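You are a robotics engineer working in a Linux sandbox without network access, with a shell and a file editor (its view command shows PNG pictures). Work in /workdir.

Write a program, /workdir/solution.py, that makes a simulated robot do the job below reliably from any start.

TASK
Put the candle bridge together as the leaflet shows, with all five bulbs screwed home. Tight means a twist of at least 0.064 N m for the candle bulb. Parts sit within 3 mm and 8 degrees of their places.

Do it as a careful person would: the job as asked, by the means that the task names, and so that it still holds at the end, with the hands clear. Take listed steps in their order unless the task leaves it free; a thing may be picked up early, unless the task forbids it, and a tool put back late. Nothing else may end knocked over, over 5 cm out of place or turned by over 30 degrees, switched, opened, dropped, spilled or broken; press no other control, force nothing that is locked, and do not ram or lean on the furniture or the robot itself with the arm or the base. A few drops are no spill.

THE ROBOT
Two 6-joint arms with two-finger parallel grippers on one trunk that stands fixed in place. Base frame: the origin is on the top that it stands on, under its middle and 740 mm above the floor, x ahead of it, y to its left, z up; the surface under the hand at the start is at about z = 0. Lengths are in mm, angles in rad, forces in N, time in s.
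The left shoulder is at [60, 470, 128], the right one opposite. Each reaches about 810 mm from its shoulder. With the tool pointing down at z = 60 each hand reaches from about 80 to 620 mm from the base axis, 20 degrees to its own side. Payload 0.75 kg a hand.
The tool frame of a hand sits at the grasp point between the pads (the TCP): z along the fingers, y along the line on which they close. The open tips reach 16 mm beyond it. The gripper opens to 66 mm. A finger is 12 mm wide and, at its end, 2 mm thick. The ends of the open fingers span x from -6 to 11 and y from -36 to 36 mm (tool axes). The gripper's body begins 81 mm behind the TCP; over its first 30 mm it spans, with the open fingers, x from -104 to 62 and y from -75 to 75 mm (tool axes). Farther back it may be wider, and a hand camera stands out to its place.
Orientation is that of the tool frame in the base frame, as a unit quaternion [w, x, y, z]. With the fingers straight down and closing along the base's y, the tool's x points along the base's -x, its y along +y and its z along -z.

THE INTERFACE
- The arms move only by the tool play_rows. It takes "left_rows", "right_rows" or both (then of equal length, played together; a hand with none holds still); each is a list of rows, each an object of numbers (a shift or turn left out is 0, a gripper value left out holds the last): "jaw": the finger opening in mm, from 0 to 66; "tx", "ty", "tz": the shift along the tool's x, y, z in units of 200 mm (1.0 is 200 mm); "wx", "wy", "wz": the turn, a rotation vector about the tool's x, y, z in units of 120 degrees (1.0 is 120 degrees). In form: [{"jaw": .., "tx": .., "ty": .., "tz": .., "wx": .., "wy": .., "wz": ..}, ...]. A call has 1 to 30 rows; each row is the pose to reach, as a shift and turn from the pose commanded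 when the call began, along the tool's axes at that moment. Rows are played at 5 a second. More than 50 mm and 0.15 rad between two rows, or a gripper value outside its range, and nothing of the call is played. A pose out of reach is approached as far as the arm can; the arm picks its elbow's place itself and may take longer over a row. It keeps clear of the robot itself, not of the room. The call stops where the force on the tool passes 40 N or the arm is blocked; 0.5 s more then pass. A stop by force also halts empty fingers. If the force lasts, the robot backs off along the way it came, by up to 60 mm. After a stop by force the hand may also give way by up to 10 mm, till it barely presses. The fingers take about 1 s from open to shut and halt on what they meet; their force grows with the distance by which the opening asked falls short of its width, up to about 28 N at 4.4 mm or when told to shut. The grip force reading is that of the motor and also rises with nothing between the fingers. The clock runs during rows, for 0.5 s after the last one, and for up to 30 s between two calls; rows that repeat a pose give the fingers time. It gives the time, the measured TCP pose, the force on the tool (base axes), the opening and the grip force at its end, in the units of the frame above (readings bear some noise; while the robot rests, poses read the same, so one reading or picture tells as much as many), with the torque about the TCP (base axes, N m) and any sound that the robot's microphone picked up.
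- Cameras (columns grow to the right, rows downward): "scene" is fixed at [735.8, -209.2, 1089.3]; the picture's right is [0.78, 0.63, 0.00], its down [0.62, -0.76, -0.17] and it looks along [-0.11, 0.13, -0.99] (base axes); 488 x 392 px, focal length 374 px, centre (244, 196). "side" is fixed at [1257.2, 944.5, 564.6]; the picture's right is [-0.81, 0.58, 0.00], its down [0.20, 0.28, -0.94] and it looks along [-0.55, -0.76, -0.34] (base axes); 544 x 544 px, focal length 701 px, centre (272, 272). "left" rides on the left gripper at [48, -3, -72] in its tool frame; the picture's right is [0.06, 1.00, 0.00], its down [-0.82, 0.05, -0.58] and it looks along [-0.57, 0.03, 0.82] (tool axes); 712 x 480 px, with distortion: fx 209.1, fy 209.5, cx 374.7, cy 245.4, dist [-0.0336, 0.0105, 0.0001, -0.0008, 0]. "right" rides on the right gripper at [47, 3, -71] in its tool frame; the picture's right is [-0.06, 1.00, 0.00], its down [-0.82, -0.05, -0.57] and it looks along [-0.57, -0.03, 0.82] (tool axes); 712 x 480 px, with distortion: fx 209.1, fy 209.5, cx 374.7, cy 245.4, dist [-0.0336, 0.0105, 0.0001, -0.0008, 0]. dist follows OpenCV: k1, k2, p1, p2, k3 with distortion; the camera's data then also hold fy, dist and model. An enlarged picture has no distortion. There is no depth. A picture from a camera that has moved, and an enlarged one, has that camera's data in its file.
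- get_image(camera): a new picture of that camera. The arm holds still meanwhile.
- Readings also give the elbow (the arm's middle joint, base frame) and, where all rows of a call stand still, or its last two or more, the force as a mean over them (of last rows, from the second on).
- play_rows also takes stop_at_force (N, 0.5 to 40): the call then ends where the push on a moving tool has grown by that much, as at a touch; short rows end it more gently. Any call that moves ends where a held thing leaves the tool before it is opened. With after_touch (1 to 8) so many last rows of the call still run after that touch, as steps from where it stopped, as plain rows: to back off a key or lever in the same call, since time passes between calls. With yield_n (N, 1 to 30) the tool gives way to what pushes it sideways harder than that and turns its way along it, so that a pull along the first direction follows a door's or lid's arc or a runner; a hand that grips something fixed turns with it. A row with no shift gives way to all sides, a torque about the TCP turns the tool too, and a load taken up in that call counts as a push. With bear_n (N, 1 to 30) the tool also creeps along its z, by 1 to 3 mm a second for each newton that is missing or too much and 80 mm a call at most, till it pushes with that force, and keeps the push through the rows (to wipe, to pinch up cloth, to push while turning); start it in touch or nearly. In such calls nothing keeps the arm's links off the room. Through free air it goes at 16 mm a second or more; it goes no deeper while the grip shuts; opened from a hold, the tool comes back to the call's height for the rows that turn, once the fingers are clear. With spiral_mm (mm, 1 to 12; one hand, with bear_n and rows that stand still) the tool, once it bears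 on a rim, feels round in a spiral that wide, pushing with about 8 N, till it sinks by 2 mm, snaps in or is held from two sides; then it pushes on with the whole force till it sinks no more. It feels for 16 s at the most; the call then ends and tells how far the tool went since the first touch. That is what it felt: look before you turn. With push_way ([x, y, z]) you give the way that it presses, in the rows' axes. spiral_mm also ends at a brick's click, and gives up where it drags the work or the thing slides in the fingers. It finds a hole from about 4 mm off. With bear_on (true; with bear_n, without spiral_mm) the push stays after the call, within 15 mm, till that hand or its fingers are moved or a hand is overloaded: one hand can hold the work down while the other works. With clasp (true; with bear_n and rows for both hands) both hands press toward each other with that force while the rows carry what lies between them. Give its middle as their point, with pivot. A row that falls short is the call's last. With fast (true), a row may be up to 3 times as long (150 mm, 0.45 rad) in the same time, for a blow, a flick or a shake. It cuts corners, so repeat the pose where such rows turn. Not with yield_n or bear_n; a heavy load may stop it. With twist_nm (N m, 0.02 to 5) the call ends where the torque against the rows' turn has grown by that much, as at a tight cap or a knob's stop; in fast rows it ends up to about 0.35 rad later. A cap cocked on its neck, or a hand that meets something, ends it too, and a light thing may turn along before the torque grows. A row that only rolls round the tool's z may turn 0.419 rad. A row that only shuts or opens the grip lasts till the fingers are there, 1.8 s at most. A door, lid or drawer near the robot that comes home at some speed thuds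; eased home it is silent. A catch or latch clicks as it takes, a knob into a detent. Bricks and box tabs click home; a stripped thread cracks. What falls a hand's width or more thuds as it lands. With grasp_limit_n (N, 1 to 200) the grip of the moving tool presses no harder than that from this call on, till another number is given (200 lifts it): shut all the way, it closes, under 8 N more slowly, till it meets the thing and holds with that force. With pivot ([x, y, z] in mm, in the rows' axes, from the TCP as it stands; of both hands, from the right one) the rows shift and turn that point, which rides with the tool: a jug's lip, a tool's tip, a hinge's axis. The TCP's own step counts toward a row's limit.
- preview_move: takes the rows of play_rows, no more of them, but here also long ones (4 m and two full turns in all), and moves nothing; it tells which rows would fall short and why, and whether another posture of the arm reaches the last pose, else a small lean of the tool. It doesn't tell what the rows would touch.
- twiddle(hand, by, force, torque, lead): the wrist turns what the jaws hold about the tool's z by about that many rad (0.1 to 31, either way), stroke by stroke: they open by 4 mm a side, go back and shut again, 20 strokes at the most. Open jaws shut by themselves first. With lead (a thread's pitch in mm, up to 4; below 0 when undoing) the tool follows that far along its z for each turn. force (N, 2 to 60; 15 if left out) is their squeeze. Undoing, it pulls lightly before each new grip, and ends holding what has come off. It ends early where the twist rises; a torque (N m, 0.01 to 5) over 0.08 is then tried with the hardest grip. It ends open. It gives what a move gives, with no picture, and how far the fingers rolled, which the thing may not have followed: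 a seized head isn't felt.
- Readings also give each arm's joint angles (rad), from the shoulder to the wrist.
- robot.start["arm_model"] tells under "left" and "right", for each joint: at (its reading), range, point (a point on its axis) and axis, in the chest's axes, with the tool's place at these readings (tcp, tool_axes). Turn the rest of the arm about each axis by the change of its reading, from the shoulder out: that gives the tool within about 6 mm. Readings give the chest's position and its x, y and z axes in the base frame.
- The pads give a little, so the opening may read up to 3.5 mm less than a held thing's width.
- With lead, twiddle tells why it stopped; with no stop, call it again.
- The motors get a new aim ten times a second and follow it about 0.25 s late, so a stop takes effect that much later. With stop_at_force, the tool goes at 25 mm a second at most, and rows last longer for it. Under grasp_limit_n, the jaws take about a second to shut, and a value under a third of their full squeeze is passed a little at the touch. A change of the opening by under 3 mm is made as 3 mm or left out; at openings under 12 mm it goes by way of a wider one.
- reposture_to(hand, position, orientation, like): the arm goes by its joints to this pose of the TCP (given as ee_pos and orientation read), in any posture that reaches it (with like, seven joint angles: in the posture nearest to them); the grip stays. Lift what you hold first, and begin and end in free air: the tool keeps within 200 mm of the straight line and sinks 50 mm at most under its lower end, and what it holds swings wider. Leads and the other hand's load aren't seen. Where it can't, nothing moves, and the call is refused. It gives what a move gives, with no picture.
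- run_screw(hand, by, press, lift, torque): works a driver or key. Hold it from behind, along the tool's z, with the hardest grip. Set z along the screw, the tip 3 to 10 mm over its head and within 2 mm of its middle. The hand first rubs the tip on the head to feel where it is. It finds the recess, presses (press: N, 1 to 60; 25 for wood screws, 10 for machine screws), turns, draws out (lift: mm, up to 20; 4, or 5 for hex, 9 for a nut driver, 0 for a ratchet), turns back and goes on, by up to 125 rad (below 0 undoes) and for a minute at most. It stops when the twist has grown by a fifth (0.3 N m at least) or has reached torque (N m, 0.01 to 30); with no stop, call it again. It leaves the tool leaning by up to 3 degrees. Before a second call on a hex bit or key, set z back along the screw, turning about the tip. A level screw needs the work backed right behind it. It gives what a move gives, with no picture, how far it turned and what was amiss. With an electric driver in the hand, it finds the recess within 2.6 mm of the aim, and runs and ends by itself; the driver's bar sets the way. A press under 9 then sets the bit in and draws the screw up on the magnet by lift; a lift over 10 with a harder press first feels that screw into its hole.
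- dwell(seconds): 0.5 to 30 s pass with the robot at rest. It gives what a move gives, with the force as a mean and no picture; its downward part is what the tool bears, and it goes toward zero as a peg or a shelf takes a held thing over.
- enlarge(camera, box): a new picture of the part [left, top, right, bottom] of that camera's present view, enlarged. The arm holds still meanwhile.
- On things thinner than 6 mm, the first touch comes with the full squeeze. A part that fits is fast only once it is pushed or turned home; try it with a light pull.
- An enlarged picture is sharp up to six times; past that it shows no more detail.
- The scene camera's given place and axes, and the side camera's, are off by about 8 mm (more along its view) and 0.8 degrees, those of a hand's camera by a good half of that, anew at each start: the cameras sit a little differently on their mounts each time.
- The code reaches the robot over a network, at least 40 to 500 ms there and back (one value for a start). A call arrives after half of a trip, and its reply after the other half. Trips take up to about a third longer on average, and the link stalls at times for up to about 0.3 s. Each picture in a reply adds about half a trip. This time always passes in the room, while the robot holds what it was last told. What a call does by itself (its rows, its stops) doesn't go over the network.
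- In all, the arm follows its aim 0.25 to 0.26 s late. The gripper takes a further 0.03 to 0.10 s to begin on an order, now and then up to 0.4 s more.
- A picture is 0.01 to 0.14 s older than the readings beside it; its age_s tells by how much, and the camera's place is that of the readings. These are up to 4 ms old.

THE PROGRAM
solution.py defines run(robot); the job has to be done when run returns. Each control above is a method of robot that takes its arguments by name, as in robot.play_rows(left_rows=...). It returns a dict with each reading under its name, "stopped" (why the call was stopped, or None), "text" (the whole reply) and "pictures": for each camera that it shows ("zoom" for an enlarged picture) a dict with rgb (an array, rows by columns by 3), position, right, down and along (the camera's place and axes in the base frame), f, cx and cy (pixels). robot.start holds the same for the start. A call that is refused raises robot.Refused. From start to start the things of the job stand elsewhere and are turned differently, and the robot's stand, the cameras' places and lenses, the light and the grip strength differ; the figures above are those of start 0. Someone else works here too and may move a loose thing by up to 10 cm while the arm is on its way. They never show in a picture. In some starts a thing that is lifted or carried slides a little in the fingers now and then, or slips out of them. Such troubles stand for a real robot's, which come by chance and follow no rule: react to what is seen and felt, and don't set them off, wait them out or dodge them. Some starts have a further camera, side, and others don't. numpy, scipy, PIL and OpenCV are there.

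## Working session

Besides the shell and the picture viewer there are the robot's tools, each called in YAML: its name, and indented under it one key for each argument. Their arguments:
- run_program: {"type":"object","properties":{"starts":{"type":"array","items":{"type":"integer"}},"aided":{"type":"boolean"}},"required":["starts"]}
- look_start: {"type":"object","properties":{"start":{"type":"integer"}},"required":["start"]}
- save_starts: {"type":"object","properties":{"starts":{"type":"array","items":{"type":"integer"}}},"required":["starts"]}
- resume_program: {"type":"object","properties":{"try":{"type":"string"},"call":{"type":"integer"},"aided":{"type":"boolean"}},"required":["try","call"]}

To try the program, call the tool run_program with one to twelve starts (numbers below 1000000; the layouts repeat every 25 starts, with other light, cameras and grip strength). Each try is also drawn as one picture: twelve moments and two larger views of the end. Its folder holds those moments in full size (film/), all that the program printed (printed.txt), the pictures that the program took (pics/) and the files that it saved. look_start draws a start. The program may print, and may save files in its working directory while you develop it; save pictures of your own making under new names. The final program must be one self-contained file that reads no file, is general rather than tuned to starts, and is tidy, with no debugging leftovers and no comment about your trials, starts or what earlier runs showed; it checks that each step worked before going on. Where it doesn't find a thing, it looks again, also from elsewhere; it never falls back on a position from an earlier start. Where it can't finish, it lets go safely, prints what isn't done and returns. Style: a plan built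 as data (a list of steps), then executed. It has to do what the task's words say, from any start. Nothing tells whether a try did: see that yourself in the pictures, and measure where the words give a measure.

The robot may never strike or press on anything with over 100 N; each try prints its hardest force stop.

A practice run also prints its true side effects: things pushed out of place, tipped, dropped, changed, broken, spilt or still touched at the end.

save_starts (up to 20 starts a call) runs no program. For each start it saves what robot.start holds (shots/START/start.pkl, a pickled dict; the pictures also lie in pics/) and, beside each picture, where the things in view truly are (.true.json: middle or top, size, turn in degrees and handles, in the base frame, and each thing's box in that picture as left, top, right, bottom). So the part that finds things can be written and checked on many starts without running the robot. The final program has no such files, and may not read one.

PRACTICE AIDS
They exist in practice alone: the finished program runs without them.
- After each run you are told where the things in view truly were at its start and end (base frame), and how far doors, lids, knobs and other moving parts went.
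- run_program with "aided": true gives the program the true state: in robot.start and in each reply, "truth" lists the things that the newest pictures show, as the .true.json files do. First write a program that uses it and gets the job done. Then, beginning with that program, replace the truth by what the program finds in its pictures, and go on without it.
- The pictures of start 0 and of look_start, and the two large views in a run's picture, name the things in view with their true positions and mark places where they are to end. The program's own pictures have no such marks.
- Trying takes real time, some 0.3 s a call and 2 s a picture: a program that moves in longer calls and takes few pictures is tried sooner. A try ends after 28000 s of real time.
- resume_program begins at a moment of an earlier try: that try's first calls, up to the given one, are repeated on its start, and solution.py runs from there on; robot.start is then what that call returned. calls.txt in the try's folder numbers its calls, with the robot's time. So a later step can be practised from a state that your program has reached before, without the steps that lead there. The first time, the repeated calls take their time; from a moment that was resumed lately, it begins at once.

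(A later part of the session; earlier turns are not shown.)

```bash
cd /workdir; cat src/h_plan.py
```

```text
# ---------------------------------------------------------------- room for the hand

def hand_points():
    """Points on the hand (tool frame), on which side of the jaw each rides, and how many of them are the fingers'."""
    finger = []
    for z in (16, 11, 5, -3, -13, -25, -38, -50, -63):
        left, right, inner, outer = (np.interp(-z, -FINGER[:, 0], FINGER[:, k]) for k in range(1, 5))
        finger += [(x, outer, z) for x in np.linspace(left, right, 3 if z > 0 else 4)]
        finger += [(left, inner, z), (right, inner, z)]
    finger = np.array(finger)
    body = [(x, y, -76) for x in (-19, 0, 19) for y in np.linspace(-75, 75, 11)]
    body += [(x, y, -98) for x in (-19, 19) for y in (-75, 75)] + [(x, y, -97) for x in (-35, 32) for y in (-25, 0, 25)]
    body += [(x, y, z) for x in (42, 62) for y in (-8, 8) for z in (-72, -94)]
    body += [(x, y, z) for x, z in ((-114, -118), (-105, -96), (-84, -105), (-62, -114), (-48, -105))
             for y in (-23, 0, 23)]
    body += [(40 * np.cos(a), 40 * np.sin(a), z) for a in np.arange(8) * np.pi / 4 for z in (-135, -190)]
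    sides = np.r_[np.full(len(finger), -1), np.ones(len(finger)), np.zeros(len(body))]
    return np.float32(np.vstack([finger * (1, -1, 1), finger, body])), np.float32(sides), 2 * len(finger)


HAND_POINTS, JAW_SIDES, FINGER_POINTS = hand_points()
ARM_POINTS = 8
# Room sideways (by its number) and below that fingers, body and arm must have, should have and would like,
# and what each lack costs; last, the room on a journey.
ROOM_SIZES = (0, 2, 4, 8, 14, 42, 60)
ROOM_NEEDS = np.repeat([((0, 0), (1, 1), (2, 2), (4, 18)), ((2, 4), (3, 7), (4, 12), (4, 20)),
                        ((5, 40), (5, 50), (6, 60), (6, 62))],
                       (FINGER_POINTS, len(HAND_POINTS) - FINGER_POINTS, ARM_POINTS), 0).astype(np.int32)
ROOM_COSTS = (np.inf, 1.2, 0.4)
SKINS = {kind: shape.skin(0.7)[:, :3] for kind, shape in SHAPES.items()}
LONGEST = 598.0


class Room:
    """The heights of all that stands on the table, widened by several margins."""

    def __init__(self, world, without=()):
        self.cells, heights, self.snags = world.terrain.cells, world.terrain.heights.copy(), world.snags
        pegs = [apply(T, PEG.skin(0.7)[:, :3]) for shape, T in world.solids('rack') if shape is PEG]
        sheet = np.mgrid[-205:8:0.7, -219:219:0.7, 0:1].reshape(3, -1).T
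        sheet[:, 2] = np.interp(sheet[:, 0], (-205, -160, -148, 8), (0, 270, 270, 0))
        X = np.vstack(pegs + [apply(world.fixtures['leaflet'], sheet)]
                      + [apply(part.T, SKINS[part.kind]) for part in world.parts if part not in without])
        np.maximum.at(heights.ravel(), self.cells(X), np.round(X[:, 2]).astype(np.int16))
        self.maps = np.array([cv2.dilate(heights, cv2.getStructuringElement(
            cv2.MORPH_ELLIPSE if r < 20 else cv2.MORPH_RECT, (2 * r + 1,) * 2)) for r in ROOM_SIZES])

    def spare(self, X, needs):
        return (X[..., 2] - needs[:, 1] - self.maps.take(self.cells(X) + needs[:, 0] * self.maps[0].size)).min(-1)

    @staticmethod
    def points(arm, q, jaw):
        elbow, wrist, tool = chain(q + arm.zeros)
        tool = np.float32(arm.foot @ tool)
        hand = HAND_POINTS @ np.swapaxes(tool[:, :3, :3], 1, 2) + tool[:, None, :3, 3]
        hand += JAW_SIDES[:, None] * (tool[:, :3, 1] * np.float32(jaw / 2).reshape(-1, 1))[:, None]
        links = [elbow * 0.6, elbow * 0.8] + [elbow + (wrist - elbow) * t for t in np.linspace(0, 1, ARM_POINTS - 2)]
        return np.concatenate([hand, np.float32(apply(arm.foot, np.stack(links, 1)))], 1)

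    def cost(self, arm, q, jaw):
        """How cramped the arm is at each set of joint angles."""
        X, cost, k = self.points(arm, q, jaw), np.zeros(len(q)), np.arange(len(q))
        for rung in (2, 1, 0):
            k = k[self.spare(X[k], ROOM_NEEDS[:, rung]) < 0]
            cost[k] = ROOM_COSTS[rung]
        return cost

    def headroom(self, arm, q):
        """The height that the arm and its load have to spare on a journey, at each set of joint angles."""
        spare = self.spare(self.points(arm, q, max(arm.jaw, arm.opening)), ROOM_NEEDS[:, 3])
        if arm.held:
            T = arm.tool_at(q) @ arm.held.grip
            load = arm.held.part.shape.corners @ np.swapaxes(T[:, :3, :3], 1, 2) + T[:, None, :3, 3]
            spare = np.minimum(spare, self.spare(load, ROOM_NEEDS[:1, 3]))
        return spare


def raised(tools, by):
    """Tool poses moved as nearly upwards as they can be with a thing staying between the open fingers."""
    across = tools[..., :3, 1]
    return shifted(tools, by * unit(UP - across * across[..., 2:]))


def column(arm, T):
    """Joint angles on the way up from a tool pose, every 10 mm, drawn in where the arm is too short."""
    rises = np.arange(0.0, 380, 10)[:, None]
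    slanting = np.minimum(rises, 0 if arm.held else 30)
    tools = shifted(raised(T, slanting), (rises - slanting) * UP)
    wrists = tools[:, :3, 3] - tools[:, :3, 2] * HAND - arm.foot[:3, 3]
    longest = np.clip(dist(wrists[0]), LONGEST, LONGEST + 3)
    beyond = np.hypot(*wrists[:, :2].T) - np.sqrt(np.maximum(longest ** 2 - wrists[:, 2] ** 2, 200 ** 2))
    path = arm.joints_for(shifted(tools, -unit(wrists * (1, 1, 0)) * np.maximum(beyond, 0)[:, None]))
    for below, q in zip(path, path[1:]):
        if np.abs(q - below)[3:].max() > 0.3 or q[4] < JOINT_LOW[4] + 0.03:
            q[3:] = below[3:]
        np.clip(q, JOINT_LOW, JOINT_HIGH, out=q)
    return path


def first_clear(room, arm, path):
    return int(np.argmax(np.r_[room.headroom(arm, path[:-1]) >= 0, True]))


def clear_above(room, arm, T, least=0):
    path = column(arm, T)
    return arm.tool_at(path[max(least, first_clear(room, arm, path))])


def route(room, arm, goal):
    """The lowest clear way to a tool pose, as three joint paths: up, across and down."""
    columns = [column(arm, T) for T in (arm.tool, goal)]
    clear = [first_clear(room, arm, path) for path in columns]
    heights = [arm.tool_at(path)[:, 2, 3] for path in columns]
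    for level in range(0, 460, 15):
        up, down = (path[:max(k, np.searchsorted(z, level)) + 1] for path, k, z in zip(columns, clear, heights))
        across = np.linspace(up[-1], down[-1], int(np.abs(up[-1] - down[-1]) @ (70, 70, 50, 20, 20, 12)) + 2)
        if room.headroom(arm, across).min() >= -2:
            return up, across, down[::-1]
    return None


# ---------------------------------------------------------------- choosing grips and carries

PAD = np.array([4.5, 0.0, 11.0])
BEARINGS = np.arange(90) * 4 * DEG
ABOVE, FALL = 14.0, 6.0
JAW_ROOM = (7.0, 3.5)
SQUEEZES, GENTLE_SQUEEZE, SCREW_SQUEEZE = {'tree': 27, 'cup': 16, 'sleeve': 16, 'bulb': 18}, 9, 25
# The camera sees little of a part that points at it, and little of the bridge from under a level hand.
LEAN_RISKS = ((-78, -65, -55, -45, -12, 0, 55, 65, 78, 90, 110), (0.3, 0.1, 0.2, 0.7, 0.7, 0, 0, 0.2, 1.0, 2.0, 0.6))
# A cup or a tree's hole that is seen edge-on is hard to aim with.
EDGE_ON_RISKS = {'tree': 1.2, 'cup': 6.0, 'sleeve': 0.0, 'bulb': 0.0}


def grip_pose(height, lean, pad=PAD):
    """A part's pose in the tool when a point of the pads is at a height on its axis and the tool leans from it."""
    R = rot_y(np.pi - lean * DEG)
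    return inverse(pose(R, height * UP - R @ pad))


def centred(grip):
    """A part's pose in the tool once the pads have shut on its sides; one held by its ends stays as it is."""
    if abs(grip[1, 2]) > 0.7:
        return grip
    pinched = apply(grip, apply(inverse(grip), PAD) * UP)
    return nudged(grip, np.r_[0, -pinched[1], 0, turn_onto(grip[:3, 2], grip[:3, 2] * (1, 0, 1))], pinched)


class Grips:
    """Ways to hold a part: for each one its pose in the tool, its width between the pads and a risk."""

    def __init__(self, rows):
        self.rows = rows
        self.poses, self.widths, self.risks = (np.array(values) for values in zip(*rows))


def firm_grips(kind, heights):
    leans = [0] + [sign * lean for lean in (12, 24, 35, 45, 55, 65, 78, 90, 110, 130) for sign in (1, -1)]
    return Grips([(grip_pose(height, lean), 2 * SHAPES[kind].r, risk + np.interp(lean, *LEAN_RISKS))
                  for height, risk in heights for lean in leans])


def slight_grips(kind, heights):
    """Holds with the very fingertips or from end to end, good enough to shift a part along the table."""
    shape = SHAPES[kind]
    rows = [(grip_pose(height, lean, np.array([x, 0, 13.5])), 2 * shape.r, 1.0 + 0.3 * (x != 4.5))
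            for height in heights for lean in range(-150, 180, 10)
            for x in (4.5, 4.5 - 3 * np.sign(lean * np.cos(lean * DEG)))]
    for angle, x in itertools.product((90, -90), (4.5, 2.5, 6.5)):
        R = rot_about(0, angle * DEG)
        rows.append((pose(R, (x, 0, 11) - R @ shape.centre), shape.top - shape.bottom, 1.2 + 0.3 * (x != 4.5)))
    return Grips(rows)


FIRM = {'tree': firm_grips('tree', ((20, 0), (24.5, 0.1))), 'cup': firm_grips('cup', ((6.5, 0), (9, 0.15))),
        'sleeve': firm_grips('sleeve', ((30, 0.1), (48, 0))), 'bulb': firm_grips('bulb', ((17.5, 0), (23, 0.4)))}
SLIGHT = {'tree': slight_grips('tree', (15, 20, 25)), 'cup': slight_grips('cup', (6, 9)),
          'sleeve': slight_grips('sleeve', (8, 30, 52)), 'bulb': slight_grips('bulb', (14, 20, 27, 32))}


def strain(arm, tools):
    """Joint angles for tool poses, and how awkward each is; infinite where it is out of reach."""
    q = arm.joints_for(tools)
    length = np.linalg.norm(tools[..., :3, 3] - tools[..., :3, 2] * HAND - arm.foot[:3, 3], axis=-1)
    cost = (np.maximum(length - 560, 0) / 36) ** 2 + 0.5 * (1 + tools[..., 2, 2]) + 0.5 * np.abs(tools[..., 2, 1])
    cost += 0.08 * q[..., 3] ** 2 + 0.02 * q[..., 5] ** 2 + 3 * np.maximum(0.5 - q[..., 4], 0)
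    inside = ((q > JOINT_LOW + 0.04) & (q < JOINT_HIGH - 0.06)).all(-1)
    return q, np.where(inside & (length < LONGEST) & (tools[..., 2, 2] < 0.1), cost, np.inf)


def judge(room, arm, tools, widths, lift):
    """The cost of each tool pose for taking or leaving a part of some width, and the jaw opening to use."""
    q, cost = strain(arm, tools)
    k, widths = cost < np.inf, np.broadcast_to(widths, cost.shape)
    above, there = strain(arm, raised(tools[k], lift))
    cost[k] = np.where(np.abs(above - q[k]).max(1, initial=0) < 0.8, np.maximum(cost[k], there), np.inf)
    cramped, jaws = np.full(cost.shape, np.inf), np.zeros(cost.shape)
    for spare, risk in zip(JAW_ROOM, (0.0, 0.5)):
        jaw = np.minimum(widths + 2 * spare, WIDE_OPEN)
        tight = np.where((cost < np.inf) & (cramped > risk), risk, np.inf)
        k = tight < np.inf
        tight[k] += room.cost(arm, q[k], jaw[k])
        k = (tight < np.inf) & (np.abs(tools[..., 2, 1]) > 0.1)
        tight[k] = np.maximum(tight[k], room.cost(arm, arm.joints_for(raised(tools[k], 15)), jaw[k]))
        jaws, cramped = np.where(tight < cramped, jaw, jaws), np.minimum(cramped, tight)
    return cost + cramped, jaws


class Holds:
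    """For a part's pose, each grip's best tool pose about the part's axis, with its cost and its jaw opening."""

    def __init__(self, room, arm, T, grips, lift):
        tools = (T @ pose(rot_z(BEARINGS)))[None] @ inverse(grips.poses)[:, None]
        cost, jaws = judge(room, arm, tools, grips.widths[:, None], lift)
        for snag in room.snags:
            near = np.linalg.norm(tools[..., :3, 3] - snag[:3, 3], axis=-1) < 15
            cost += near * ((tools[..., :3, :3] * snag[:3, :3]).sum((-2, -1)) > 1 + 2 * np.cos(25 * DEG))
        beside = sum(np.minimum(np.roll(cost, by, 1), 4) for by in (-2, -1, 1, 2)) / 4
        cost = 0.85 * cost + 0.15 * beside
        best = np.arange(len(tools)), cost.argmin(1)
        self.cost, self.tools, self.jaws = cost[best], tools[best], jaws[best]


def pick_poses(part):
    """A sleeve is the same from either end."""
    T = axis_pose(part.T[:3, 3], part.axis, UP if abs(part.axis[2]) < 0.99 else (1, 0, 0))
    if part.kind == 'sleeve' and part.axis[2] < 0.8:
        return [T, T @ pose(rot_y(np.pi), (0, 0, part.shape.top))]
    return [T]


def table_spots(world, room, kind, lying):
    """Clear patches of the table before the bridge and beside the boards."""
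    shape, B = SHAPES[kind], world.fixtures['bridge']
    places = [np.array([x, y, 0.0]) for x, y in itertools.product(B[0, 3] + np.array([-115, 115]), (-90, -30, 30, 90))]
    places += [np.array([x, y, 0.0]) for x, y in itertools.product((330, 460), (-560, -490, -340, 340, 490, 560))]
    places = [p for p in places if room.maps[6 if lying else 5].take(room.cells(p)) == 0
              and p[0] < world.fixtures['edge'][0, 3] - 80]
    if not lying:
        return [Spot(kind, None, p - shape.bottom * UP, risk=0.3) for p in places if kind in ('cup', 'sleeve')]
    axes = directions(np.pi / 2, np.arange(8) * np.pi / 4)
    nearest = [min(places, key=lambda p: dist(p, (400, side * 400, 0))) for side in (-1, 1) if places]
    return [Spot(kind, None, p + shape.r * UP - axis * shape.centre[2], axis=axis, risk=3.0)
            for p in nearest for axis in axes]


class Carry:
    """An arm takes a part at a tool pose to a spot, on its way to a seat if any; grip is its pose in the tool."""

    def __init__(self, cost, arm, part, T, tool, jaw, width, spot):
        self.cost, self.arm, self.part, self.spot = cost, arm, part, spot
        self.tool, self.jaw, self.width = tool, jaw, width
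        self.grip = self.steady_grip = inverse(tool) @ T
        self.seat, self.failures = None, 0
        self.squeeze = GENTLE_SQUEEZE if width > 40 else SQUEEZES[part.kind]


class Planner:
    """Finds the first carry on the cheapest way of some parts of one kind to a seat, or else to the table."""

    CARRY = 2.0

    def __init__(self, world, arms, kind, seat=None, without=()):
        self.world, self.arms, self.kind, self.without = world, arms, kind, without
        self.room, self.known = Room(world, without), {}
        self.upright = [spot for spot in SOCKET_SPOTS + SEATS['bulb'] if spot.kind == kind and world.is_free(spot)]
        self.upright += table_spots(world, self.room, kind, False)
        self.lying = table_spots(world, self.room, kind, True)
        self.goals = [seat] if seat else [spot for spot in self.upright + self.lying if not spot.fixture]

    def holds(self, arm, spot, grips, fall=0.0):
        depth = spot.let_go - (0 if spot.fixture else fall)
        return Holds(self.room, arm, spot.pose(self.world, depth), grips, spot.let_go + ABOVE)

    def costs(self, spot):
        """The cost of each arm and firm grip at a spot."""
        if spot not in self.known:
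            grips = FIRM[self.kind]
            edge_on = (spot in SEATS[self.kind]) & (grips.poses[:, 2, 2] > -np.cos(50 * DEG))
            costs = np.array([self.holds(arm, spot, grips).cost for arm in self.arms])
            self.known[spot] = costs + EDGE_ON_RISKS[self.kind] * edge_on
        return self.known[spot]

    def stages(self):
        """Ever more spots, each with the cost of getting on from it to a goal, and the cost that is good enough."""
        for stations, good_enough in (([], 6.5), (self.upright, 13.0), (self.upright + self.lying, 16.0)):
            spots = self.goals + [spot for spot in stations if spot not in self.goals]
            there = np.array([self.costs(spot) for spot in spots])
            left = np.array([spot.risk * (not spot.fixture) if spot in self.goals else np.inf for spot in spots])
            for _ in range(3):
                onward = there + FIRM[self.kind].risks + self.CARRY + (there + left[:, None, None]).min(0)
                left = np.minimum(left, onward.min((1, 2)) + [spot.risk for spot in spots])
            yield spots, left, good_enough

    def first_carry(self, parts):
        rooms = {part: Room(self.world, [part, *self.without]) for part in parts}
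        places = [(part, T, a, arm) for part in parts for T in pick_poses(part) for a, arm in enumerate(self.arms)]
        grips, choices = FIRM[self.kind], []
        picks = [Holds(rooms[part], arm, T, grips, 25.0) for part, T, _, arm in places]

        def choose(place, holds, grips, onward, spots):
            part, T, _, arm = place
            total = onward + holds.cost + grips.risks + self.CARRY
            s, g = np.unravel_index(total.argmin(), total.shape)
            if total[s, g] < np.inf:
                hold = holds.tools[g], holds.jaws[g], grips.widths[g]
                choices.append(Carry(total[s, g], arm, part, T, *hold, spots[s]))

        def best():
            return min(choices, key=lambda carry: carry.cost + carry.part.failures, default=None)

        for spots, left, good_enough in self.stages():
            there = np.array([self.costs(spot) for spot in spots]) + left[:, None, None]
            for place, holds in zip(places, picks):
                choose(place, holds, grips, there[:, place[2]], spots)
            if choices and best().cost < good_enough:
                return best()
        flat = [k for k, spot in enumerate(spots) if not spot.fixture and left[k] < np.inf]
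        for place in places if flat else ():
            part, T, _, arm = place
            cost = Holds(rooms[part], arm, T, SLIGHT[self.kind], 12.0).cost + SLIGHT[self.kind].risks
            if cost.min() < np.inf:
                grips = Grips([SLIGHT[self.kind].rows[g] for g in np.argsort(cost)[:8]])
                onward = np.array([self.holds(arm, spots[k], grips).cost + left[k] for k in flat])
                choose(place, Holds(rooms[part], arm, T, grips, 12.0), grips, onward, [spots[k] for k in flat])
        return best()

    def leave(self, carry):
        """The spot, the tool pose there and the jaw opening that suit the grip that a part is truly held in."""
        grips = Grips([(carry.grip, carry.width, 0.0)])
        if carry.spot and self.world.is_free(carry.spot):
            holds = self.holds(carry.arm, carry.spot, grips, FALL)
            if holds.cost[0] < np.inf:
                return carry.spot, holds.tools[0], holds.jaws[0]
        spots, left, _ = list(self.stages())[-1]
        holds = [self.holds(carry.arm, spot, grips, FALL) for spot in spots]
        total = np.minimum(left, 50) + [hold.cost[0] for hold in holds]
        k = total.argmin()
        return (spots[k], holds[k].tools[0], holds[k].jaws[0]) if total[k] < np.inf else None


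def carried_along(tool, old, new):
    """A tool pose moved with a part, without following the part's turn about its own axis."""
    return nudged(tool, np.r_[new[:3, 3] - old[:3, 3], turn_onto(old[:3, 2], new[:3, 2])], old[:3, 3])


def viewpoint(room, arm, at, solids, aside=0.0, distance=210.0):
    """A clear tool pose from which the camera sees a point between the fingers, from a bearing beside the arm's own."""
    bearing = np.arctan2(*(at - arm.shoulder)[1::-1])
    swing, tilt, roll = np.mgrid[-60:61:30, 0:61:15, -150:151:50].reshape(3, -1) * DEG
    R = tool_axes(bearing + swing, tilt, roll)
    sight = R @ unit((-0.35, 0, 1))
    tools = pose(R, at - distance * sight - R @ arm.mount[:3, 3])
    q, cost = strain(arm, tools)
    cost += 3 * np.linalg.norm(sight - directions(152 * DEG, bearing + aside), axis=1) + 0.1 * np.abs(q - arm.q).sum(1)
    cost[room.headroom(arm, q) < 0] = np.inf
    order = [k for k in np.argsort(cost)[:30] if cost[k] < np.inf]
    return next((tools[k] for k in order if not hidden(solids, at - distance * sight[k], at[None])[0]), None)


SCREW_GRIPS = np.array([grip_pose(18, 0, np.array([3, 0, 11]))]
                       + [grip_pose(18.5, lean) for lean in (15, 25, 35, 45, 55, 65)])
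SCREW_JAW = 32.0


def longest_stroke(room, arms, T):
    """The arm, the grip and the bearings of the longest clockwise turn that a hand can give a bulb."""
    strokes = []
    for arm, (g, grip) in itertools.product(arms, enumerate(SCREW_GRIPS)):
        tools = T @ pose(rot_z(-BEARINGS)) @ inverse(grip)
        q, cost = strain(arm, tools)
        cost[cost < np.inf] += room.cost(arm, q[cost < np.inf], SCREW_JAW) * 3
        linked = (np.maximum(cost, np.roll(cost, -1)) < 3) & (np.abs(q - np.roll(q, -1, 0)).max(1) < 0.2)
        for first in np.nonzero(linked & ~np.roll(linked, 1))[0]:
            arc = np.argmin(np.roll(linked, -first)) * BEARINGS[1]
            strokes.append((arc * (1.5 if g == 0 else 1 - 0.03 * g), arm, grip, -BEARINGS[first], arc))
    return max(strokes, key=lambda stroke: stroke[0])[1:] if strokes else None
```

```bash
cd /workdir; cat src/b_models.py src/d_arm.py; cat dev/xlog.py dev/L dev/lib.py
```

```text
# ---------------------------------------------------------------- the things of the job

BASE_TOP = 20.8
STEP_TOPS = (44.3, 68.3, 92.3, 68.3, 44.3)
POST_HEIGHT = 64.5
POST_FEET = [np.array([-20.0, 82.5 * (k - 2), z]) for k, z in enumerate(STEP_TOPS)]
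TREE_HOLES = [np.array([31.0, y, BASE_TOP]) for y in (-125.0, -42.0, 42.0, 125.0)]

POST = Lathe([(0, 0, BRASS, 0), (7.45, 0, BRASS, 1), (7.45, 61.3, BRASS, 0), (6.5, POST_HEIGHT, BRASS, 1),
              (5.45, POST_HEIGHT, DARK, 1), (5.45, 53, DARK, 0), (0, 53, DARK, 0)])
BRIDGE = ([(Block((-50, -220.1, 6.0), (50, 220.1, BASE_TOP), RED), pose())]
          + [(Block((-43.6, -half, low), (3.6, half, top), RED), pose())
             for half, low, top in ((199.7, BASE_TOP, 44.1), (116.9, 44.1, 68.1), (34.4, 68.1, 92.1))]
          + [(POST, pose(p=p)) for p in POST_FEET]
          + [(Bore(4.2), pose(p=p)) for p in TREE_HOLES])

# The rack with pegs for the sleeves, the stand with holes for trees and bulbs, and the leaflet on its prop.
RACK_TOP, STAND_TOP = 12.0, 20.0
RACK_PEGS = [np.array([64.0 * k, -40.0, RACK_TOP]) for k in range(-2, 3)]
STAND_HOLES = {'tree': [np.array([64.0 * k - 96, -35.0, STAND_TOP]) for k in range(4)],
               'bulb': [np.array([64.0 * k, 35.0, STAND_TOP]) for k in range(-2, 3)]}
PEG = Lathe([(0, 0, WOOD, 0), (6, 0, WOOD, 0), (6, 14.5, WOOD, 1), (0, 14.5, WOOD, 0)])
LEANING = pose(rot_y(-30 * DEG))
FIXTURES = {
    'bridge': BRIDGE,
    'rack': ([(Block((-159.8, -79.7, 0), (159.8, 79.7, RACK_TOP), WOOD, False), pose())]
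             + [(PEG, pose(p=p)) for p in RACK_PEGS]),
    'stand': ([(Block((-160, -70, 0), (160, 70, STAND_TOP), PLAIN, False), pose())]
              + [(Bore(r), pose(p=p)) for kind, r in (('tree', 4.4), ('bulb', 5.2)) for p in STAND_HOLES[kind]]),
    'leaflet': [(Block((-2, -211, 0), (0, 211, 304), PLAIN), LEANING)],
}
LEAFLET_SPACE = Hull([(x, y, z) for x, z in ((8, -5), (-148, 270), (-160, 270), (-205, -5)) for y in (-219, 219)])
BEYOND_TABLE = Block((-8, -2000, -10), (2000, 2000, 1), PLAIN)

SHAPES = {
    'tree': Lathe([(0, 0, WOOD, 0), (2.6, 0, WOOD, 1), (4, 1.6, WOOD, 0), (4, 12, GREEN, 1), (8.9, 12, GREEN, 1),
                   (8.9, 25.85, GREEN, 1), (5.15, 28.65, GREEN, 0), (7.6, 28.65, GREEN, 1), (2.85, 36.55, GREEN, 0),
                   (5.35, 36.55, GREEN, 1), (0.6, 46.3, GREEN, 0), (0, 46.3, GREEN, 0)]),
    'cup': Lathe([(8.1, 0.7, BRASS, 1), (18, 0.7, BRASS, 1), (18, 10.9, BRASS, 1), (16.4, 10.9, BRASS, 1),
                  (16.4, 2.4, BRASS, 1), (8.1, 2.4, BRASS, 1)]),
    'sleeve': Lathe([(8.9, 0, WHITE, 1), (10.95, 0, WHITE, 1), (10.95, 60, WHITE, 1), (8.9, 60, DARK, 1)]),
    'bulb': Lathe([(0, 0, PLAIN, 0), (2.6, 0, PLAIN, 0), (4.55, 2, PLAIN, 0), (4.55, 10.3, PLAIN, 0),
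                   (8.95, 10.3, WHITE, 1), (8.95, 22.3, GLASS, 1), (9.2, 27, GLASS, 0), (8.45, 33, GLASS, 0),
                   (6.85, 40, GLASS, 0), (4.6, 47, GLASS, 0), (1, 55.6, GLASS, 0), (0, 56.1, GLASS, 0)]),
}

# A finger from its tip back, in the tool frame: z, least x, most x, and its two faces as y beyond half the opening.
FINGER = np.array([(16, -0.7, 9.7, 0, 1.5), (-30, -19.5, 23, 5, 23.5), (-50, -27, 28.5, 7.2, 27),
                   (-76, -20, 20, 8, 28)])


def finger_hull(grown):
    return Hull([(x, y, z + grown) for z, left, right, inner, outer in FINGER
                 for x in (left - grown, right + grown) for y in (inner - grown, outer + grown)])


def mirrored(hull):
    return Hull(hull.corners * (1, -1, 1))


FINGER_SCREENS = (mirrored(finger_hull(1.8)), finger_hull(1.8))


def fingers(tool, opening, hulls=FINGER_SCREENS):
    return [(hull, tool @ pose(p=(0, sign * opening / 2, 0))) for hull, sign in zip(hulls, (-1, 1))]


# ---------------------------------------------------------------- the arms

UPPER_ARM, ELBOW_OFFSET, FOREARM, HAND = 305.85, 0.19596, 300.0, 199.7
JOINT_LOW = np.array([-2.6, -1.2, 0.42, -2.9, 0.25, -2.95])
JOINT_HIGH = np.array([2.6, 1.17, 2.9, 2.9, 2.13, 2.95])
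# A joint comes to rest SAG beyond its command, less PLAY in the direction that it last moved.
SAG = np.array([0.0, 8.5, 9.5, 0.0, -0.5, 0.0]) / 1000
PLAY = np.array([4.6, 11.5, 8.5, 2.5, 3.0, 5.6]) / 1000
# The big joints stick and slip, so small sideways corrections fall mostly to the wrist.
STEERING = np.array([0.2, 0.4, 0.15, 1.0, 1.0, 0.3])
# What may be amiss in an arm: joint zeros, the camera's shift and turn on its mount, the foot's shift and tilt.
AMISS = np.array([0.02, 0.012, 0.012] + [0.025] * 3 + [3.5] * 3 + [0.006] * 3 + [20, 20, 3] + [0.005] * 2)
POSE_NOISE = np.diag([0.25] * 3 + [0.0008] * 3) ** 2
WIDE_OPEN = 66.0


class Mishap(Exception):
    """Something did not go as planned."""


class Stopped(Mishap):
    """The robot ended a move early."""


def chain(q):
    """Elbow, wrist and tool pose for joint angles (... x 6), reckoned from the shoulder."""
    waist = rot_z(q[..., 0])
    elbow = (waist @ rot_y(q[..., 1] + ELBOW_OFFSET))[..., 2] * UPPER_ARM
    forearm = waist @ rot_y(q[..., 1] + q[..., 2])
    wrist = elbow + forearm[..., 2] * FOREARM
    R = forearm @ rot_z(q[..., 3]) @ rot_y(q[..., 4]) @ rot_z(q[..., 5])
    return elbow, wrist, pose(R, wrist + R[..., 2] * HAND)


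def unchain(T):
    """Joint angles for tool poses (... x 4 x 4) reckoned from the shoulder; the arm is stretched if too short."""
    x, y, z = np.moveaxis(T[..., :3, 3] - T[..., :3, 2] * HAND, -1, 0)
    cosine = (x * x + y * y + z * z - UPPER_ARM ** 2 - FOREARM ** 2) / (2 * UPPER_ARM * FOREARM)
    bend = np.arccos(np.clip(cosine, -1, 1))
    lean = np.arctan2(np.hypot(x, y), z) - np.arctan2(FOREARM * np.sin(bend), UPPER_ARM + FOREARM * np.cos(bend))
    waist = np.arctan2(y, x)
    M = np.swapaxes(rot_z(waist) @ rot_y(lean + bend), -1, -2) @ T[..., :3, :3]
    return np.stack([waist, lean - ELBOW_OFFSET, bend + ELBOW_OFFSET, np.arctan2(M[..., 1, 2], M[..., 0, 2]),
                     np.arccos(np.clip(M[..., 2, 2], -1, 1)), np.arctan2(M[..., 2, 1], -M[..., 2, 0])], -1)


def within_limits(q):
    return ((q > JOINT_LOW) & (q < JOINT_HIGH)).all(-1)


def tool_axes(bearing, tilt, roll):
    """A tool that points down, tilted towards a bearing; with no roll its camera is on the near, lower side."""
    return rot_z(bearing) @ rot_y(np.pi - np.asarray(tilt)) @ rot_z(roll)


def paced(path, step=32.0, swing=0.12):
    """A joint path cut anew into rows that start and end gently."""
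    fine = np.vstack([np.linspace(a, b, 12, endpoint=False) for a, b in zip(path, path[1:])] + [path[-1:]])
    T = chain(fine)[2]
    moves = twist_between(T[:-1], T[1:])
    effort = np.max([np.linalg.norm(moves[:, :3], axis=1) / step, np.linalg.norm(moves[:, 3:], axis=1) / swing,
                     np.abs(np.diff(fine, axis=0)).max(1) / 0.14], 0)
    done = np.r_[0, np.cumsum(effort + 1e-9)]
    if done[-1] < 2:
        marks = np.linspace(0, done[-1], int(done[-1] * 2) + 2)[1:]
    else:
        marks = np.r_[np.linspace(0.4, done[-1] - 0.7, int(done[-1] - 1.1) + 2), done[-1] - 0.2, done[-1]]
    return np.stack([np.interp(marks, done, fine[:, j]) for j in range(6)], 1)


class Arm:
    """One arm with its camera. Poses are true ones: the arm learns from pictures what is amiss in its readings."""

    def __init__(self, robot, side):
        self.robot, self.side = robot, side
        self.outward = 1.0 if side == 'left' else -1.0
        self.shoulder = np.array([60.0, 470 * self.outward, 128.0])
        self.read(robot.start)
        picture = robot.start['pictures'][side]
        self.read_mount = inverse(shifted(chain(self.q)[2], self.shoulder)) @ camera_pose(picture)
        self.focal, self.middle = picture['f'], np.array([picture['cx'], picture['cy']])
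        self.size = np.array(picture['rgb'].shape[1::-1], float)
        self.balance = np.ones(3)
        self.command, self.jaw, self.held = self.q - SAG * 0.6, WIDE_OPEN, None
        self.forget()

    def forget(self):
        self.sightings, self.amiss, self.doubt = [], np.zeros(len(AMISS)), np.eye(len(AMISS))
        self.calibrated, self.misses = False, 0
        self.zeros, self.mount, self.foot = self.build(self.amiss)

    def read(self, reply):
        w, x, y, z = reply[self.side + '_orientation']
        R = Rotation.from_quat([x, y, z, w]).as_matrix()
        self.q = unchain(pose(R, np.array(reply[self.side + '_ee_pos']) - self.shoulder))
        self.opening, self.force = reply[self.side + '_opening'], np.array(reply[self.side + '_force'])

    def build(self, amiss):
        e = amiss * AMISS
        return e[:6], nudged(self.read_mount, e[6:12]), pose(turn([e[15], e[16], 0]), self.shoulder + e[12:15])

    def tool_at(self, q):
        return self.foot @ chain(q + self.zeros)[2]

    def joints_for(self, T):
        return unchain(inverse(self.foot) @ T) - self.zeros

    @property
    def tool(self):
        return self.tool_at(self.q)

    @property
    def camera(self):
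        return self.tool @ self.mount

    def camera_slopes(self, q):
        """The camera's poses at some joint angles, and their twists with each thing amiss (N x 6 x 17)."""
        cameras = self.tool_at(q) @ self.mount
        slopes = []
        for change in 0.01 * np.eye(len(AMISS)):
            zeros, mount, foot = self.build(self.amiss + change)
            slopes.append(twist_between(cameras, foot @ chain(q + zeros)[2] @ mount) / 0.01)
        return cameras, np.stack(slopes, -1)

    def learn(self, camera, cov):
        """Take in where the camera truly is at the present joint angles."""
        self.sightings.append((self.q, camera, np.linalg.inv(2 * cov + POSE_NOISE)))
        q, seen, weights = (np.array(column) for column in zip(*self.sightings))
        trust = np.ones(len(q))
        for _ in range(3):
            cameras, A = self.camera_slopes(q)
            misses = twist_between(cameras, seen)
            WA = weights @ A * trust[:, None, None]
            self.doubt = np.linalg.inv(np.einsum('nik,nil->kl', A, WA) + np.eye(len(AMISS)))
            step = self.doubt @ (np.einsum('nik,ni->k', WA, misses) - self.amiss)
            misses -= A @ step
            trust = 1 / (1 + (np.einsum('ni,nij,nj->n', misses, weights, misses) / 25) ** 2)
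            self.amiss = self.amiss + step
            self.zeros, self.mount, self.foot = self.build(self.amiss)

    def camera_spread(self):
        """The twists, as columns, by which the camera may be off its reckoned pose."""
        A = self.camera_slopes(self.q[None])[1][0]
        return np.linalg.cholesky(A @ self.doubt @ A.T + 4 * POSE_NOISE)

    def look(self, zoom, at=None):
        """A view from the hand's camera, enlarged about a point; by default about the middle of its upper half."""
        centre = self.middle * (1, 0.5)
        if at is not None:
            local = apply(inverse(self.camera), at)
            centre = self.middle + self.focal * local[:2] / max(local[2], 1.0)
        corner = np.clip(centre - self.size / zoom / 2, 0, self.size - self.size / zoom)
        box = [int(round(x)) for x in (*corner, *(corner + self.size / zoom))]
        picture = self.robot.enlarge(camera=self.side, box=box)['pictures']['zoom']
        self.q = unchain(shifted(camera_pose(picture) @ inverse(self.read_mount), -self.shoulder))
        return view_of(picture, self.camera, self.balance)

    def send(self, commands, **options):
        """Play commanded joint angles as rows."""
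        gap = twist_between(chain(self.command)[2], chain(commands[0])[2])
        rows_for_gap = int(max(dist(gap[:3]) / 45, dist(gap[3:]) / 0.14)) + 1
        commands = np.vstack([np.linspace(self.command, commands[0], rows_for_gap + 1)[1:], commands[1:]])
        for first in range(0, len(commands), 30):
            part = commands[first:first + 30]
            steps = twist_between(pose(), inverse(chain(self.command)[2]) @ chain(part)[2])
            steps /= [200] * 3 + [120 * DEG] * 3
            rows = [dict(zip(('tx', 'ty', 'tz', 'wx', 'wy', 'wz'), map(float, s)), jaw=self.jaw) for s in steps]
            reply = self.robot.play_rows(**{self.side + '_rows': rows}, **options)
            self.read(reply)
            self.command = self.q - SAG if reply['stopped'] else part[-1]
            if reply['stopped']:
                raise Stopped(f"the {self.side} arm was stopped: {reply['stopped']}")

    def play(self, rows, touching=False, **options):
        """Go through joint angles, leading each joint by its play; in free air the command is then reckoned anew."""
        commands, rest, command = [], self.q, self.command
        for q in rows:
            moving = np.abs(q - rest) > 0.0004
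            command = np.where(moving, q - SAG + PLAY * np.sign(q - rest), command)
            rest = np.where(moving, q, rest)
            commands.append(command)
        far = np.abs(rows[-1] - self.q) > 0.05
        self.send(np.array(commands), **options)
        if not touching:
            self.command = self.command + np.where(far, 0.6, 0.4) * (self.q - rest)

    def follow(self, path, step=32.0, **options):
        self.play(paced(np.vstack([self.q, path]), step), **options)

    def line(self, start, end):
        """Joint angles along a straight way between two tool poses."""
        twist = twist_between(start, end)
        n = int(max(dist(twist[:3]) / 12, dist(twist[3:]) / 0.08)) + 1
        return self.joints_for(np.array([nudged(start, twist * k / n) for k in range(1, n + 1)]))

    def slide(self, T, step=20.0, **options):
        self.follow(self.line(self.tool, T), step, **options)

    def settle(self, T, tolerance=(1.0, 1.0, 1.5), point=(0, 0, 0), tries=6):
        """Bring a point of the tool to where it is at the pose T; gives the miss."""
        miss = apply(self.tool, point) - apply(T, point)
        for _ in range(tries):
            if dist(miss / tolerance) < 1 and dist(twist_between(self.tool, T)[3:]) < 0.02:
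                break
            self.slide(T)
            miss = apply(self.tool, point) - apply(T, point)
        return miss

    def ease(self, point, goal, way, step, gate, tolerance=0.9):
        """Bring a point of the tool to a goal in short steps, or as far as it goes freely; gives the distance left.

        The point is steered onto the straight way by the time that it is as far from the goal as the gate.
        At the end the strain is taken off the joints, so that the hand stays put while its fingers move."""
        ahead = self.joints_for(shifted(self.tool, goal - apply(self.tool, point))) - self.q
        sense, owed = np.sign(ahead) * (np.abs(ahead) > 0.004), np.zeros(6)
        command = self.command + sense * np.maximum(0.8 * PLAY - sense * (self.command - self.q + SAG), 0)
        free = np.inf
        for count in range(36):
            q, here = self.q, apply(self.tool, point)
            J = np.array([apply(T, point) - here for T in self.tool_at(q + 1e-4 * np.eye(6))]).T / 1e-4
            left, behind, push = (goal - here) @ way, way @ J @ owed, -self.force @ way
            free = min(free, max(push, 2)) if count else free
            if left < 0.5 or push > free + 9 or behind > (5 if push > free + 3 else 14):
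                break
            aside, strain = goal - here - left * way, J @ owed - behind * way
            forward = min(left, step) * np.clip(2 - dist(aside) / (tolerance + 0.25 * abs(left - gate)), 0.25, 1)
            wanted = strain + 0.7 * aside
            sideways = STEERING * (np.linalg.pinv(J * STEERING) @ (wanted * min(1, 4 / (dist(wanted) + 1e-9)) - strain))
            change = self.joints_for(shifted(self.tool, forward * way)) - q + sideways
            command = command + change
            self.send(np.linspace(self.command, command, 3)[1:])
            owed = (owed + change - (self.q - q)) * (0.6 if (apply(self.tool, point) - here) @ way > forward / 2 else 1)
        self.send((command - owed - 0.6 * PLAY * sense)[None])
        return (goal - apply(self.tool, point)) @ way

    def grip(self, jaw, force=200):
        self.jaw = float(np.clip(jaw, 0, WIDE_OPEN))
        self.send(self.command[None], grasp_limit_n=force)
        return self.opening

    def spread_fingers(self):
        """Have the fingers open wide with the next move, unless they hold something."""
        if not self.held:
            self.jaw = WIDE_OPEN
import pickle, time, traceback, sys, types
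np.set_printoptions(precision=1,suppress=True,linewidth=200)
_F=open('log.txt','w');_S=dict(n=0,t=0,pic=None,last=None);_V=[];_real_print=print
def log(*a): _real_print('%4d %4d'%(_S['n'],_S['t']),*a,file=_F,flush=True)
class Abort(BaseException): pass
MAXT,MAXM=3100,10
def print(*a):
    if _S.get('eg'): log('    ease cut',' '.join(_S['E']));_S['eg']=None
    if sys.exc_info()[0] and not issubclass(sys.exc_info()[0],Mishap): log(traceback.format_exc())
    _S['m']=_S.get('m',0)+1;log('PRINT',*a);_real_print('%d'%_S['n'],*[str(x).replace('Trouble while trying to','!')[:130] for x in a])
class Spy:
    def __init__(s,r): s.r=r;s.start=r.start;s.Refused=r.Refused
    def __getattr__(s,name):
        def f(**k):
            if _S['t']>MAXT or _S.get('m',0)>MAXM: raise Abort()
            out=getattr(s.r,name)(**k);_S['n']+=1;_S['t']=out.get('t',_S['t']);_S['last']=out;name=='play_rows' and _S.update(rep=out)
            if out.get('pictures'): _S['pic']=_S['n']
            x=[l for l in out['text'].split('\n') if any(w in l.lower() for w in('sound','hear','short'))] if name=='play_rows' else 0
            if x or out.get('stopped'): log('REPLY',str(out.get('stopped'))[:110],x)
            return out
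        return f
def wrap(cls,name,after=None,before=None):
    old=getattr(cls,name)
    def f(*a,**k):
        if before: before(*a,**k)
        out=old(*a,**k)
        if after: after(out,*a,**k)
        return out
    setattr(cls,name,f)
def keepv(tag,view,**k): _V.append(dict(tag=tag,n=_S['pic'],f=view.f,middle=view.middle,T=view.T.copy(),balance=view.balance,**k))
def tw(A,B,p=(0,0,0)): return np.r_[apply(B,p)-apply(A,p)],round(angle_between(A[:3,2],B[:3,2])/DEG,1)
def gname(G,tool):
    if abs(G[1,2])>.7: return 'ends'
    return 'h%d/%d%s'%(apply(inverse(G),PAD)[2]+.5,round(np.degrees(np.arctan2(-G[0,2],-G[2,2]))),'r%d'%np.degrees(np.arcsin(tool[2,1])) if abs(tool[2,1])>.05 else '')
def sname(s): return '%s%s'%(s.fixture or 'table',np.int_(s.mouth[:2]))
def _fb(out,job,arm,view,about,spread):
    T,f=out;W=job.world.fixtures['bridge'];l=apply(inverse(W),about);log('    bridge n%d f%.2f l%.2f'%(f.count,f.found,f.least),apply(T,l)-about,twist_between(W,T)[3:]/DEG);keepv('bridge',view,pose=T,tool=arm.tool,opening=arm.opening)
wrap(Job,'fit_bridge',_fb)
_fp0=Job.fit_part
def _fp(view,shape,T,spread,screens,search=True):
    out=_fp0(view,shape,T,spread,screens,search);kind=[k for k in SHAPES if SHAPES[k] is shape][0];T2,f=out;who=sys._getframe(1).f_code.co_name
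    if who=='check_grip': _S.setdefault('cg',[]).append('n%d/%.2f'%(f.count,f.found));_S['cgv']=view;return out
    log('    %s %s n%d f%.2f l%.2f'%(who,kind,f.count,f.found,f.least),*tw(T,T2,shape.centre),*((apply(T2,shape.centre),'tilt%d'%(angle_between(T2[:3,2],UP)/DEG)) if who=='pinpoint' else ()));keepv(who,view,kind=kind,pose=T2,prior=T)
    return out
Job.fit_part=staticmethod(_fp)
def _cg(out,job,arm,view,screens=()):
    c=arm.held;T,T2=arm.tool@_S['g0'],arm.tool@c.grip
    log('    check_grip',c.part.kind,out,' '.join(_S['cg']),*tw(T,T2,c.part.shape.centre));keepv('check_grip',view,kind=c.part.kind,pose=T2,prior=T,tool=arm.tool,opening=arm.opening)
wrap(Job,'check_grip',_cg,lambda job,arm,*a:_S.update(cg=[],g0=arm.held.grip))
wrap(World,'find_aboard',lambda out,w,view:log('  aboard',len(w.aboard())))
wrap(Job,'take',before=lambda job,c:log('TAKE',c.arm.side,c.part.kind,c.part.centre,'tilt%d'%(angle_between(c.part.axis,UP)/DEG),gname(c.grip,c.tool),'jaw%d'%c.jaw,'>',sname(c.spot),'%.1f'%c.cost,'cpu%d'%time.process_time()))
wrap(Job,'insert',before=lambda job,arm,spot,tool,jaw,room:log('INSERT',spot.kind,sname(spot),gname(arm.held.grip,tool),'jaw%d'%jaw,'q',arm.joints_for(tool)))
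wrap(Job,'set_down',before=lambda job,arm,spot,tool,jaw:log('SETDOWN',spot.kind,sname(spot),gname(arm.held.grip,tool)))
wrap(Job,'let_go',before=lambda job,arm,jaw,T:log('  let go, foot off rest',(arm.tool@arm.held.grip)[:3,3]-T[:3,3],'F',_S['rep'][arm.side+'_force']))
wrap(Job,'screw',before=lambda job,seat:log('SCREW',sname(seat)))
wrap(Job,'inspect',before=lambda job,k:log('INSPECT',k))
wrap(Job,'search',before=lambda job,k:print('SEARCH',k))
wrap(Job,'bulb_depth',lambda out,job,arm,b:log('  depth %.2f'%out[1],out[0]))
wrap(Job,'follow_part',lambda out,*a:out or log('  follow_part failed'))
wrap(Job,'calibrate',lambda out,job,a:log('CAL',a.side,a.amiss*AMISS*([1000]*6+[1]*3+[1000]*3+[1]*3+[1000]*2),a.balance*100))
def _sv(out,job):
    log('SURVEY',{k:(T[:2,3].round().tolist(),round(float(np.degrees(np.arctan2(T[1,0],T[0,0]))),1)) for k,T in job.world.fixtures.items()},[len(job.world.loose(k)) for k in COUNTS])
    for p in job.world.loose(): log('    ',p.kind,p.centre.round(),'tilt%d'%(angle_between(p.axis,UP)/DEG),'%.2f'%p.share)
wrap(Job,'survey',_sv)
wrap(World,'update',lambda out,w,view,around,radius,*a,**k:radius>160 or (log('    update',[(p.kind,np.int_(p.centre).tolist(),int(angle_between(p.axis,UP)/DEG),round(float(p.share),2)) for p in out]),keepv('update',view,parts=[(p.kind,p.T) for p in w.parts])))
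wrap(Arm,'settle',lambda out,arm,T,tol=0,*a:log('    settle',out,'calls',_S['n']-_S['n0']),lambda *a:_S.update(n0=_S['n']))
wrap(Arm,'grip',lambda out,arm,jaw,*a:log('  grip',round(float(jaw)),out,'Tq',_S['rep'][arm.side+'_torque'],'F',_S['rep'][arm.side+'_force']),lambda arm,jaw,*a:jaw and arm.jaw==0 and not arm.held and log('  before opening Tq',_S['rep'][arm.side+'_torque'],'F',_S['rep'][arm.side+'_force']))
def _e0(arm,point,goal,way,step,gate,*a): _S.update(E=[],eg=(point,goal,way))
def _e1(arm,by):
    if 'eg' in _S and _S['eg']:
        point,goal,way=_S['eg'];d=goal-apply(arm.tool,point);_S['E'].append('%.1f/%.1f/%d/%d'%(d@way,dist(d-way*(d@way)),-arm.force@way,dist(arm.force-way*(arm.force@way))))
def _e2(out,arm,point,goal,way,*a):
    log('    ease',' '.join(_S['E']),'miss',apply(arm.tool,point)-goal,'F',_S['rep'][arm.side+'_force']);_S['eg']=None
wrap(Arm,'ease',_e2,_e0);wrap(Arm,'send',lambda out,arm,by,**k:_e1(arm,by))
wrap(Job,'check_seats',lambda out,job,arm,part:log('  seats',part.checked,[(p.kind,int(p.spot.mouth[1]),p.doubts) for p in job.world.aboard() if p.doubts]))
_st=Job.stroke
def _stroke(arm,path):
    k,stalled=_st(arm,path);T=arm.tool_at(path);tot=sum(dist(x[3:]) for x in twist_between(T[:-1],T[1:]))
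    log('  turned %.2f of %.2f'%(tot*k/(len(path)-1),tot),stalled,'off',apply(arm.tool,PAD)-apply(T[k],PAD));return k,stalled
Job.stroke=staticmethod(_stroke)
_ls=longest_stroke
def longest_stroke(*a):
    o=_ls(*a);o and log('  stroke',o[0].side,gname(o[1],np.eye(4)),'from %d arc %d'%(o[2]/DEG,o[3]/DEG));return o
wrap(Job,'__init__',lambda out,job,robot:_S.update(job=job))
_run=run
def run(robot):
    try: _run(Spy(robot))
    except BaseException: print(traceback.format_exc().split('\n')[-2]);log(traceback.format_exc())
    finally:
        pickle.dump(_V,open('views.pkl','wb'));w=_S['job'].world
        if w: print('END cpu%d'%time.process_time(),'seated',[sum(p.kind==k for p in w.seated()) for k in COUNTS],'checked',sum(p.checked for p in w.seated()),'tight',sum(p.tight for p in w.seated()))
#!/bin/bash
# L run from to
awk -v a=${2:-0} -v b=${3:-99999} '$1+0>=a && $1+0<=b' /workdir/runs/$1/log.txt | grep -v "^ *[0-9]* *[0-9]*      [a-z]" | sed 's/  */ /g' | cut -c1-${W:-220}
import glob,os,pickle,json,sys,time
os.environ['OPENBLAS_NUM_THREADS']='1'
exec(compile(''.join(open(f).read() for f in sorted(glob.glob('/workdir/src/*.py'))),'/workdir/dev/all_src.py','exec'))
open('/workdir/dev/all_src.py','w').write(''.join(open(f).read() for f in sorted(glob.glob('/workdir/src/*.py'))))
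np.set_printoptions(precision=2,suppress=True,linewidth=170)
from PIL import Image
def loadpic(f):
    j=json.load(open(f[:-4]+'.json'));j['rgb']=np.array(Image.open(f).convert('RGB'));return j
def draw(view,groups,scale=1,screens=(),text='',spacing=5):
    im=cv2.resize(np.clip(view.rgb,0,255).astype(np.uint8),None,fx=scale,fy=scale,interpolation=cv2.INTER_CUBIC if scale>=1 else cv2.INTER_AREA)
    for solids,col in groups:
        o=Outline(view,solids,screens,spacing/scale)
        for u in o.uv: cv2.circle(im,tuple(np.round(((u+.5)*scale-.5)*16).astype(int)),14,col,-1,cv2.LINE_AA,4)
    cv2.putText(im,text,(4,14),0,.5,(0,0,0),3);cv2.putText(im,text,(4,14),0,.5,(0,255,255),1)
    return im
def sheet(ims,cols,out='/workdir/m.png'):
    H=max(i.shape[0] for i in ims);W=max(i.shape[1] for i in ims);m=np.zeros((H*((len(ims)+cols-1)//cols),W*cols,3),np.uint8)
    for k,i in enumerate(ims): m[k//cols*H:k//cols*H+i.shape[0],k%cols*W:k%cols*W+i.shape[1]]=i
    Image.fromarray(m).save(out)
def readpose(r,h):
    q=r[h+'_orientation'];return pose(Rotation.from_quat([q[1],q[2],q[3],q[0]]).as_matrix(),r[h+'_ee_pos'])

def picmap(run):
    calls=[int(l.split()[0]) for l in open('/workdir/runs/%s/calls.txt'%run) if l.strip() and l.split()[-1] in('enlarge','get_image')]
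    files=sorted((f for f in glob.glob('/workdir/runs/%s/pics/*.png'%run) if not os.path.basename(f).startswith('000_')),key=lambda f:int(os.path.basename(f).split('_')[0]))
    return dict(zip(calls[-len(files):] if len(calls)>len(files) else calls,files))
```

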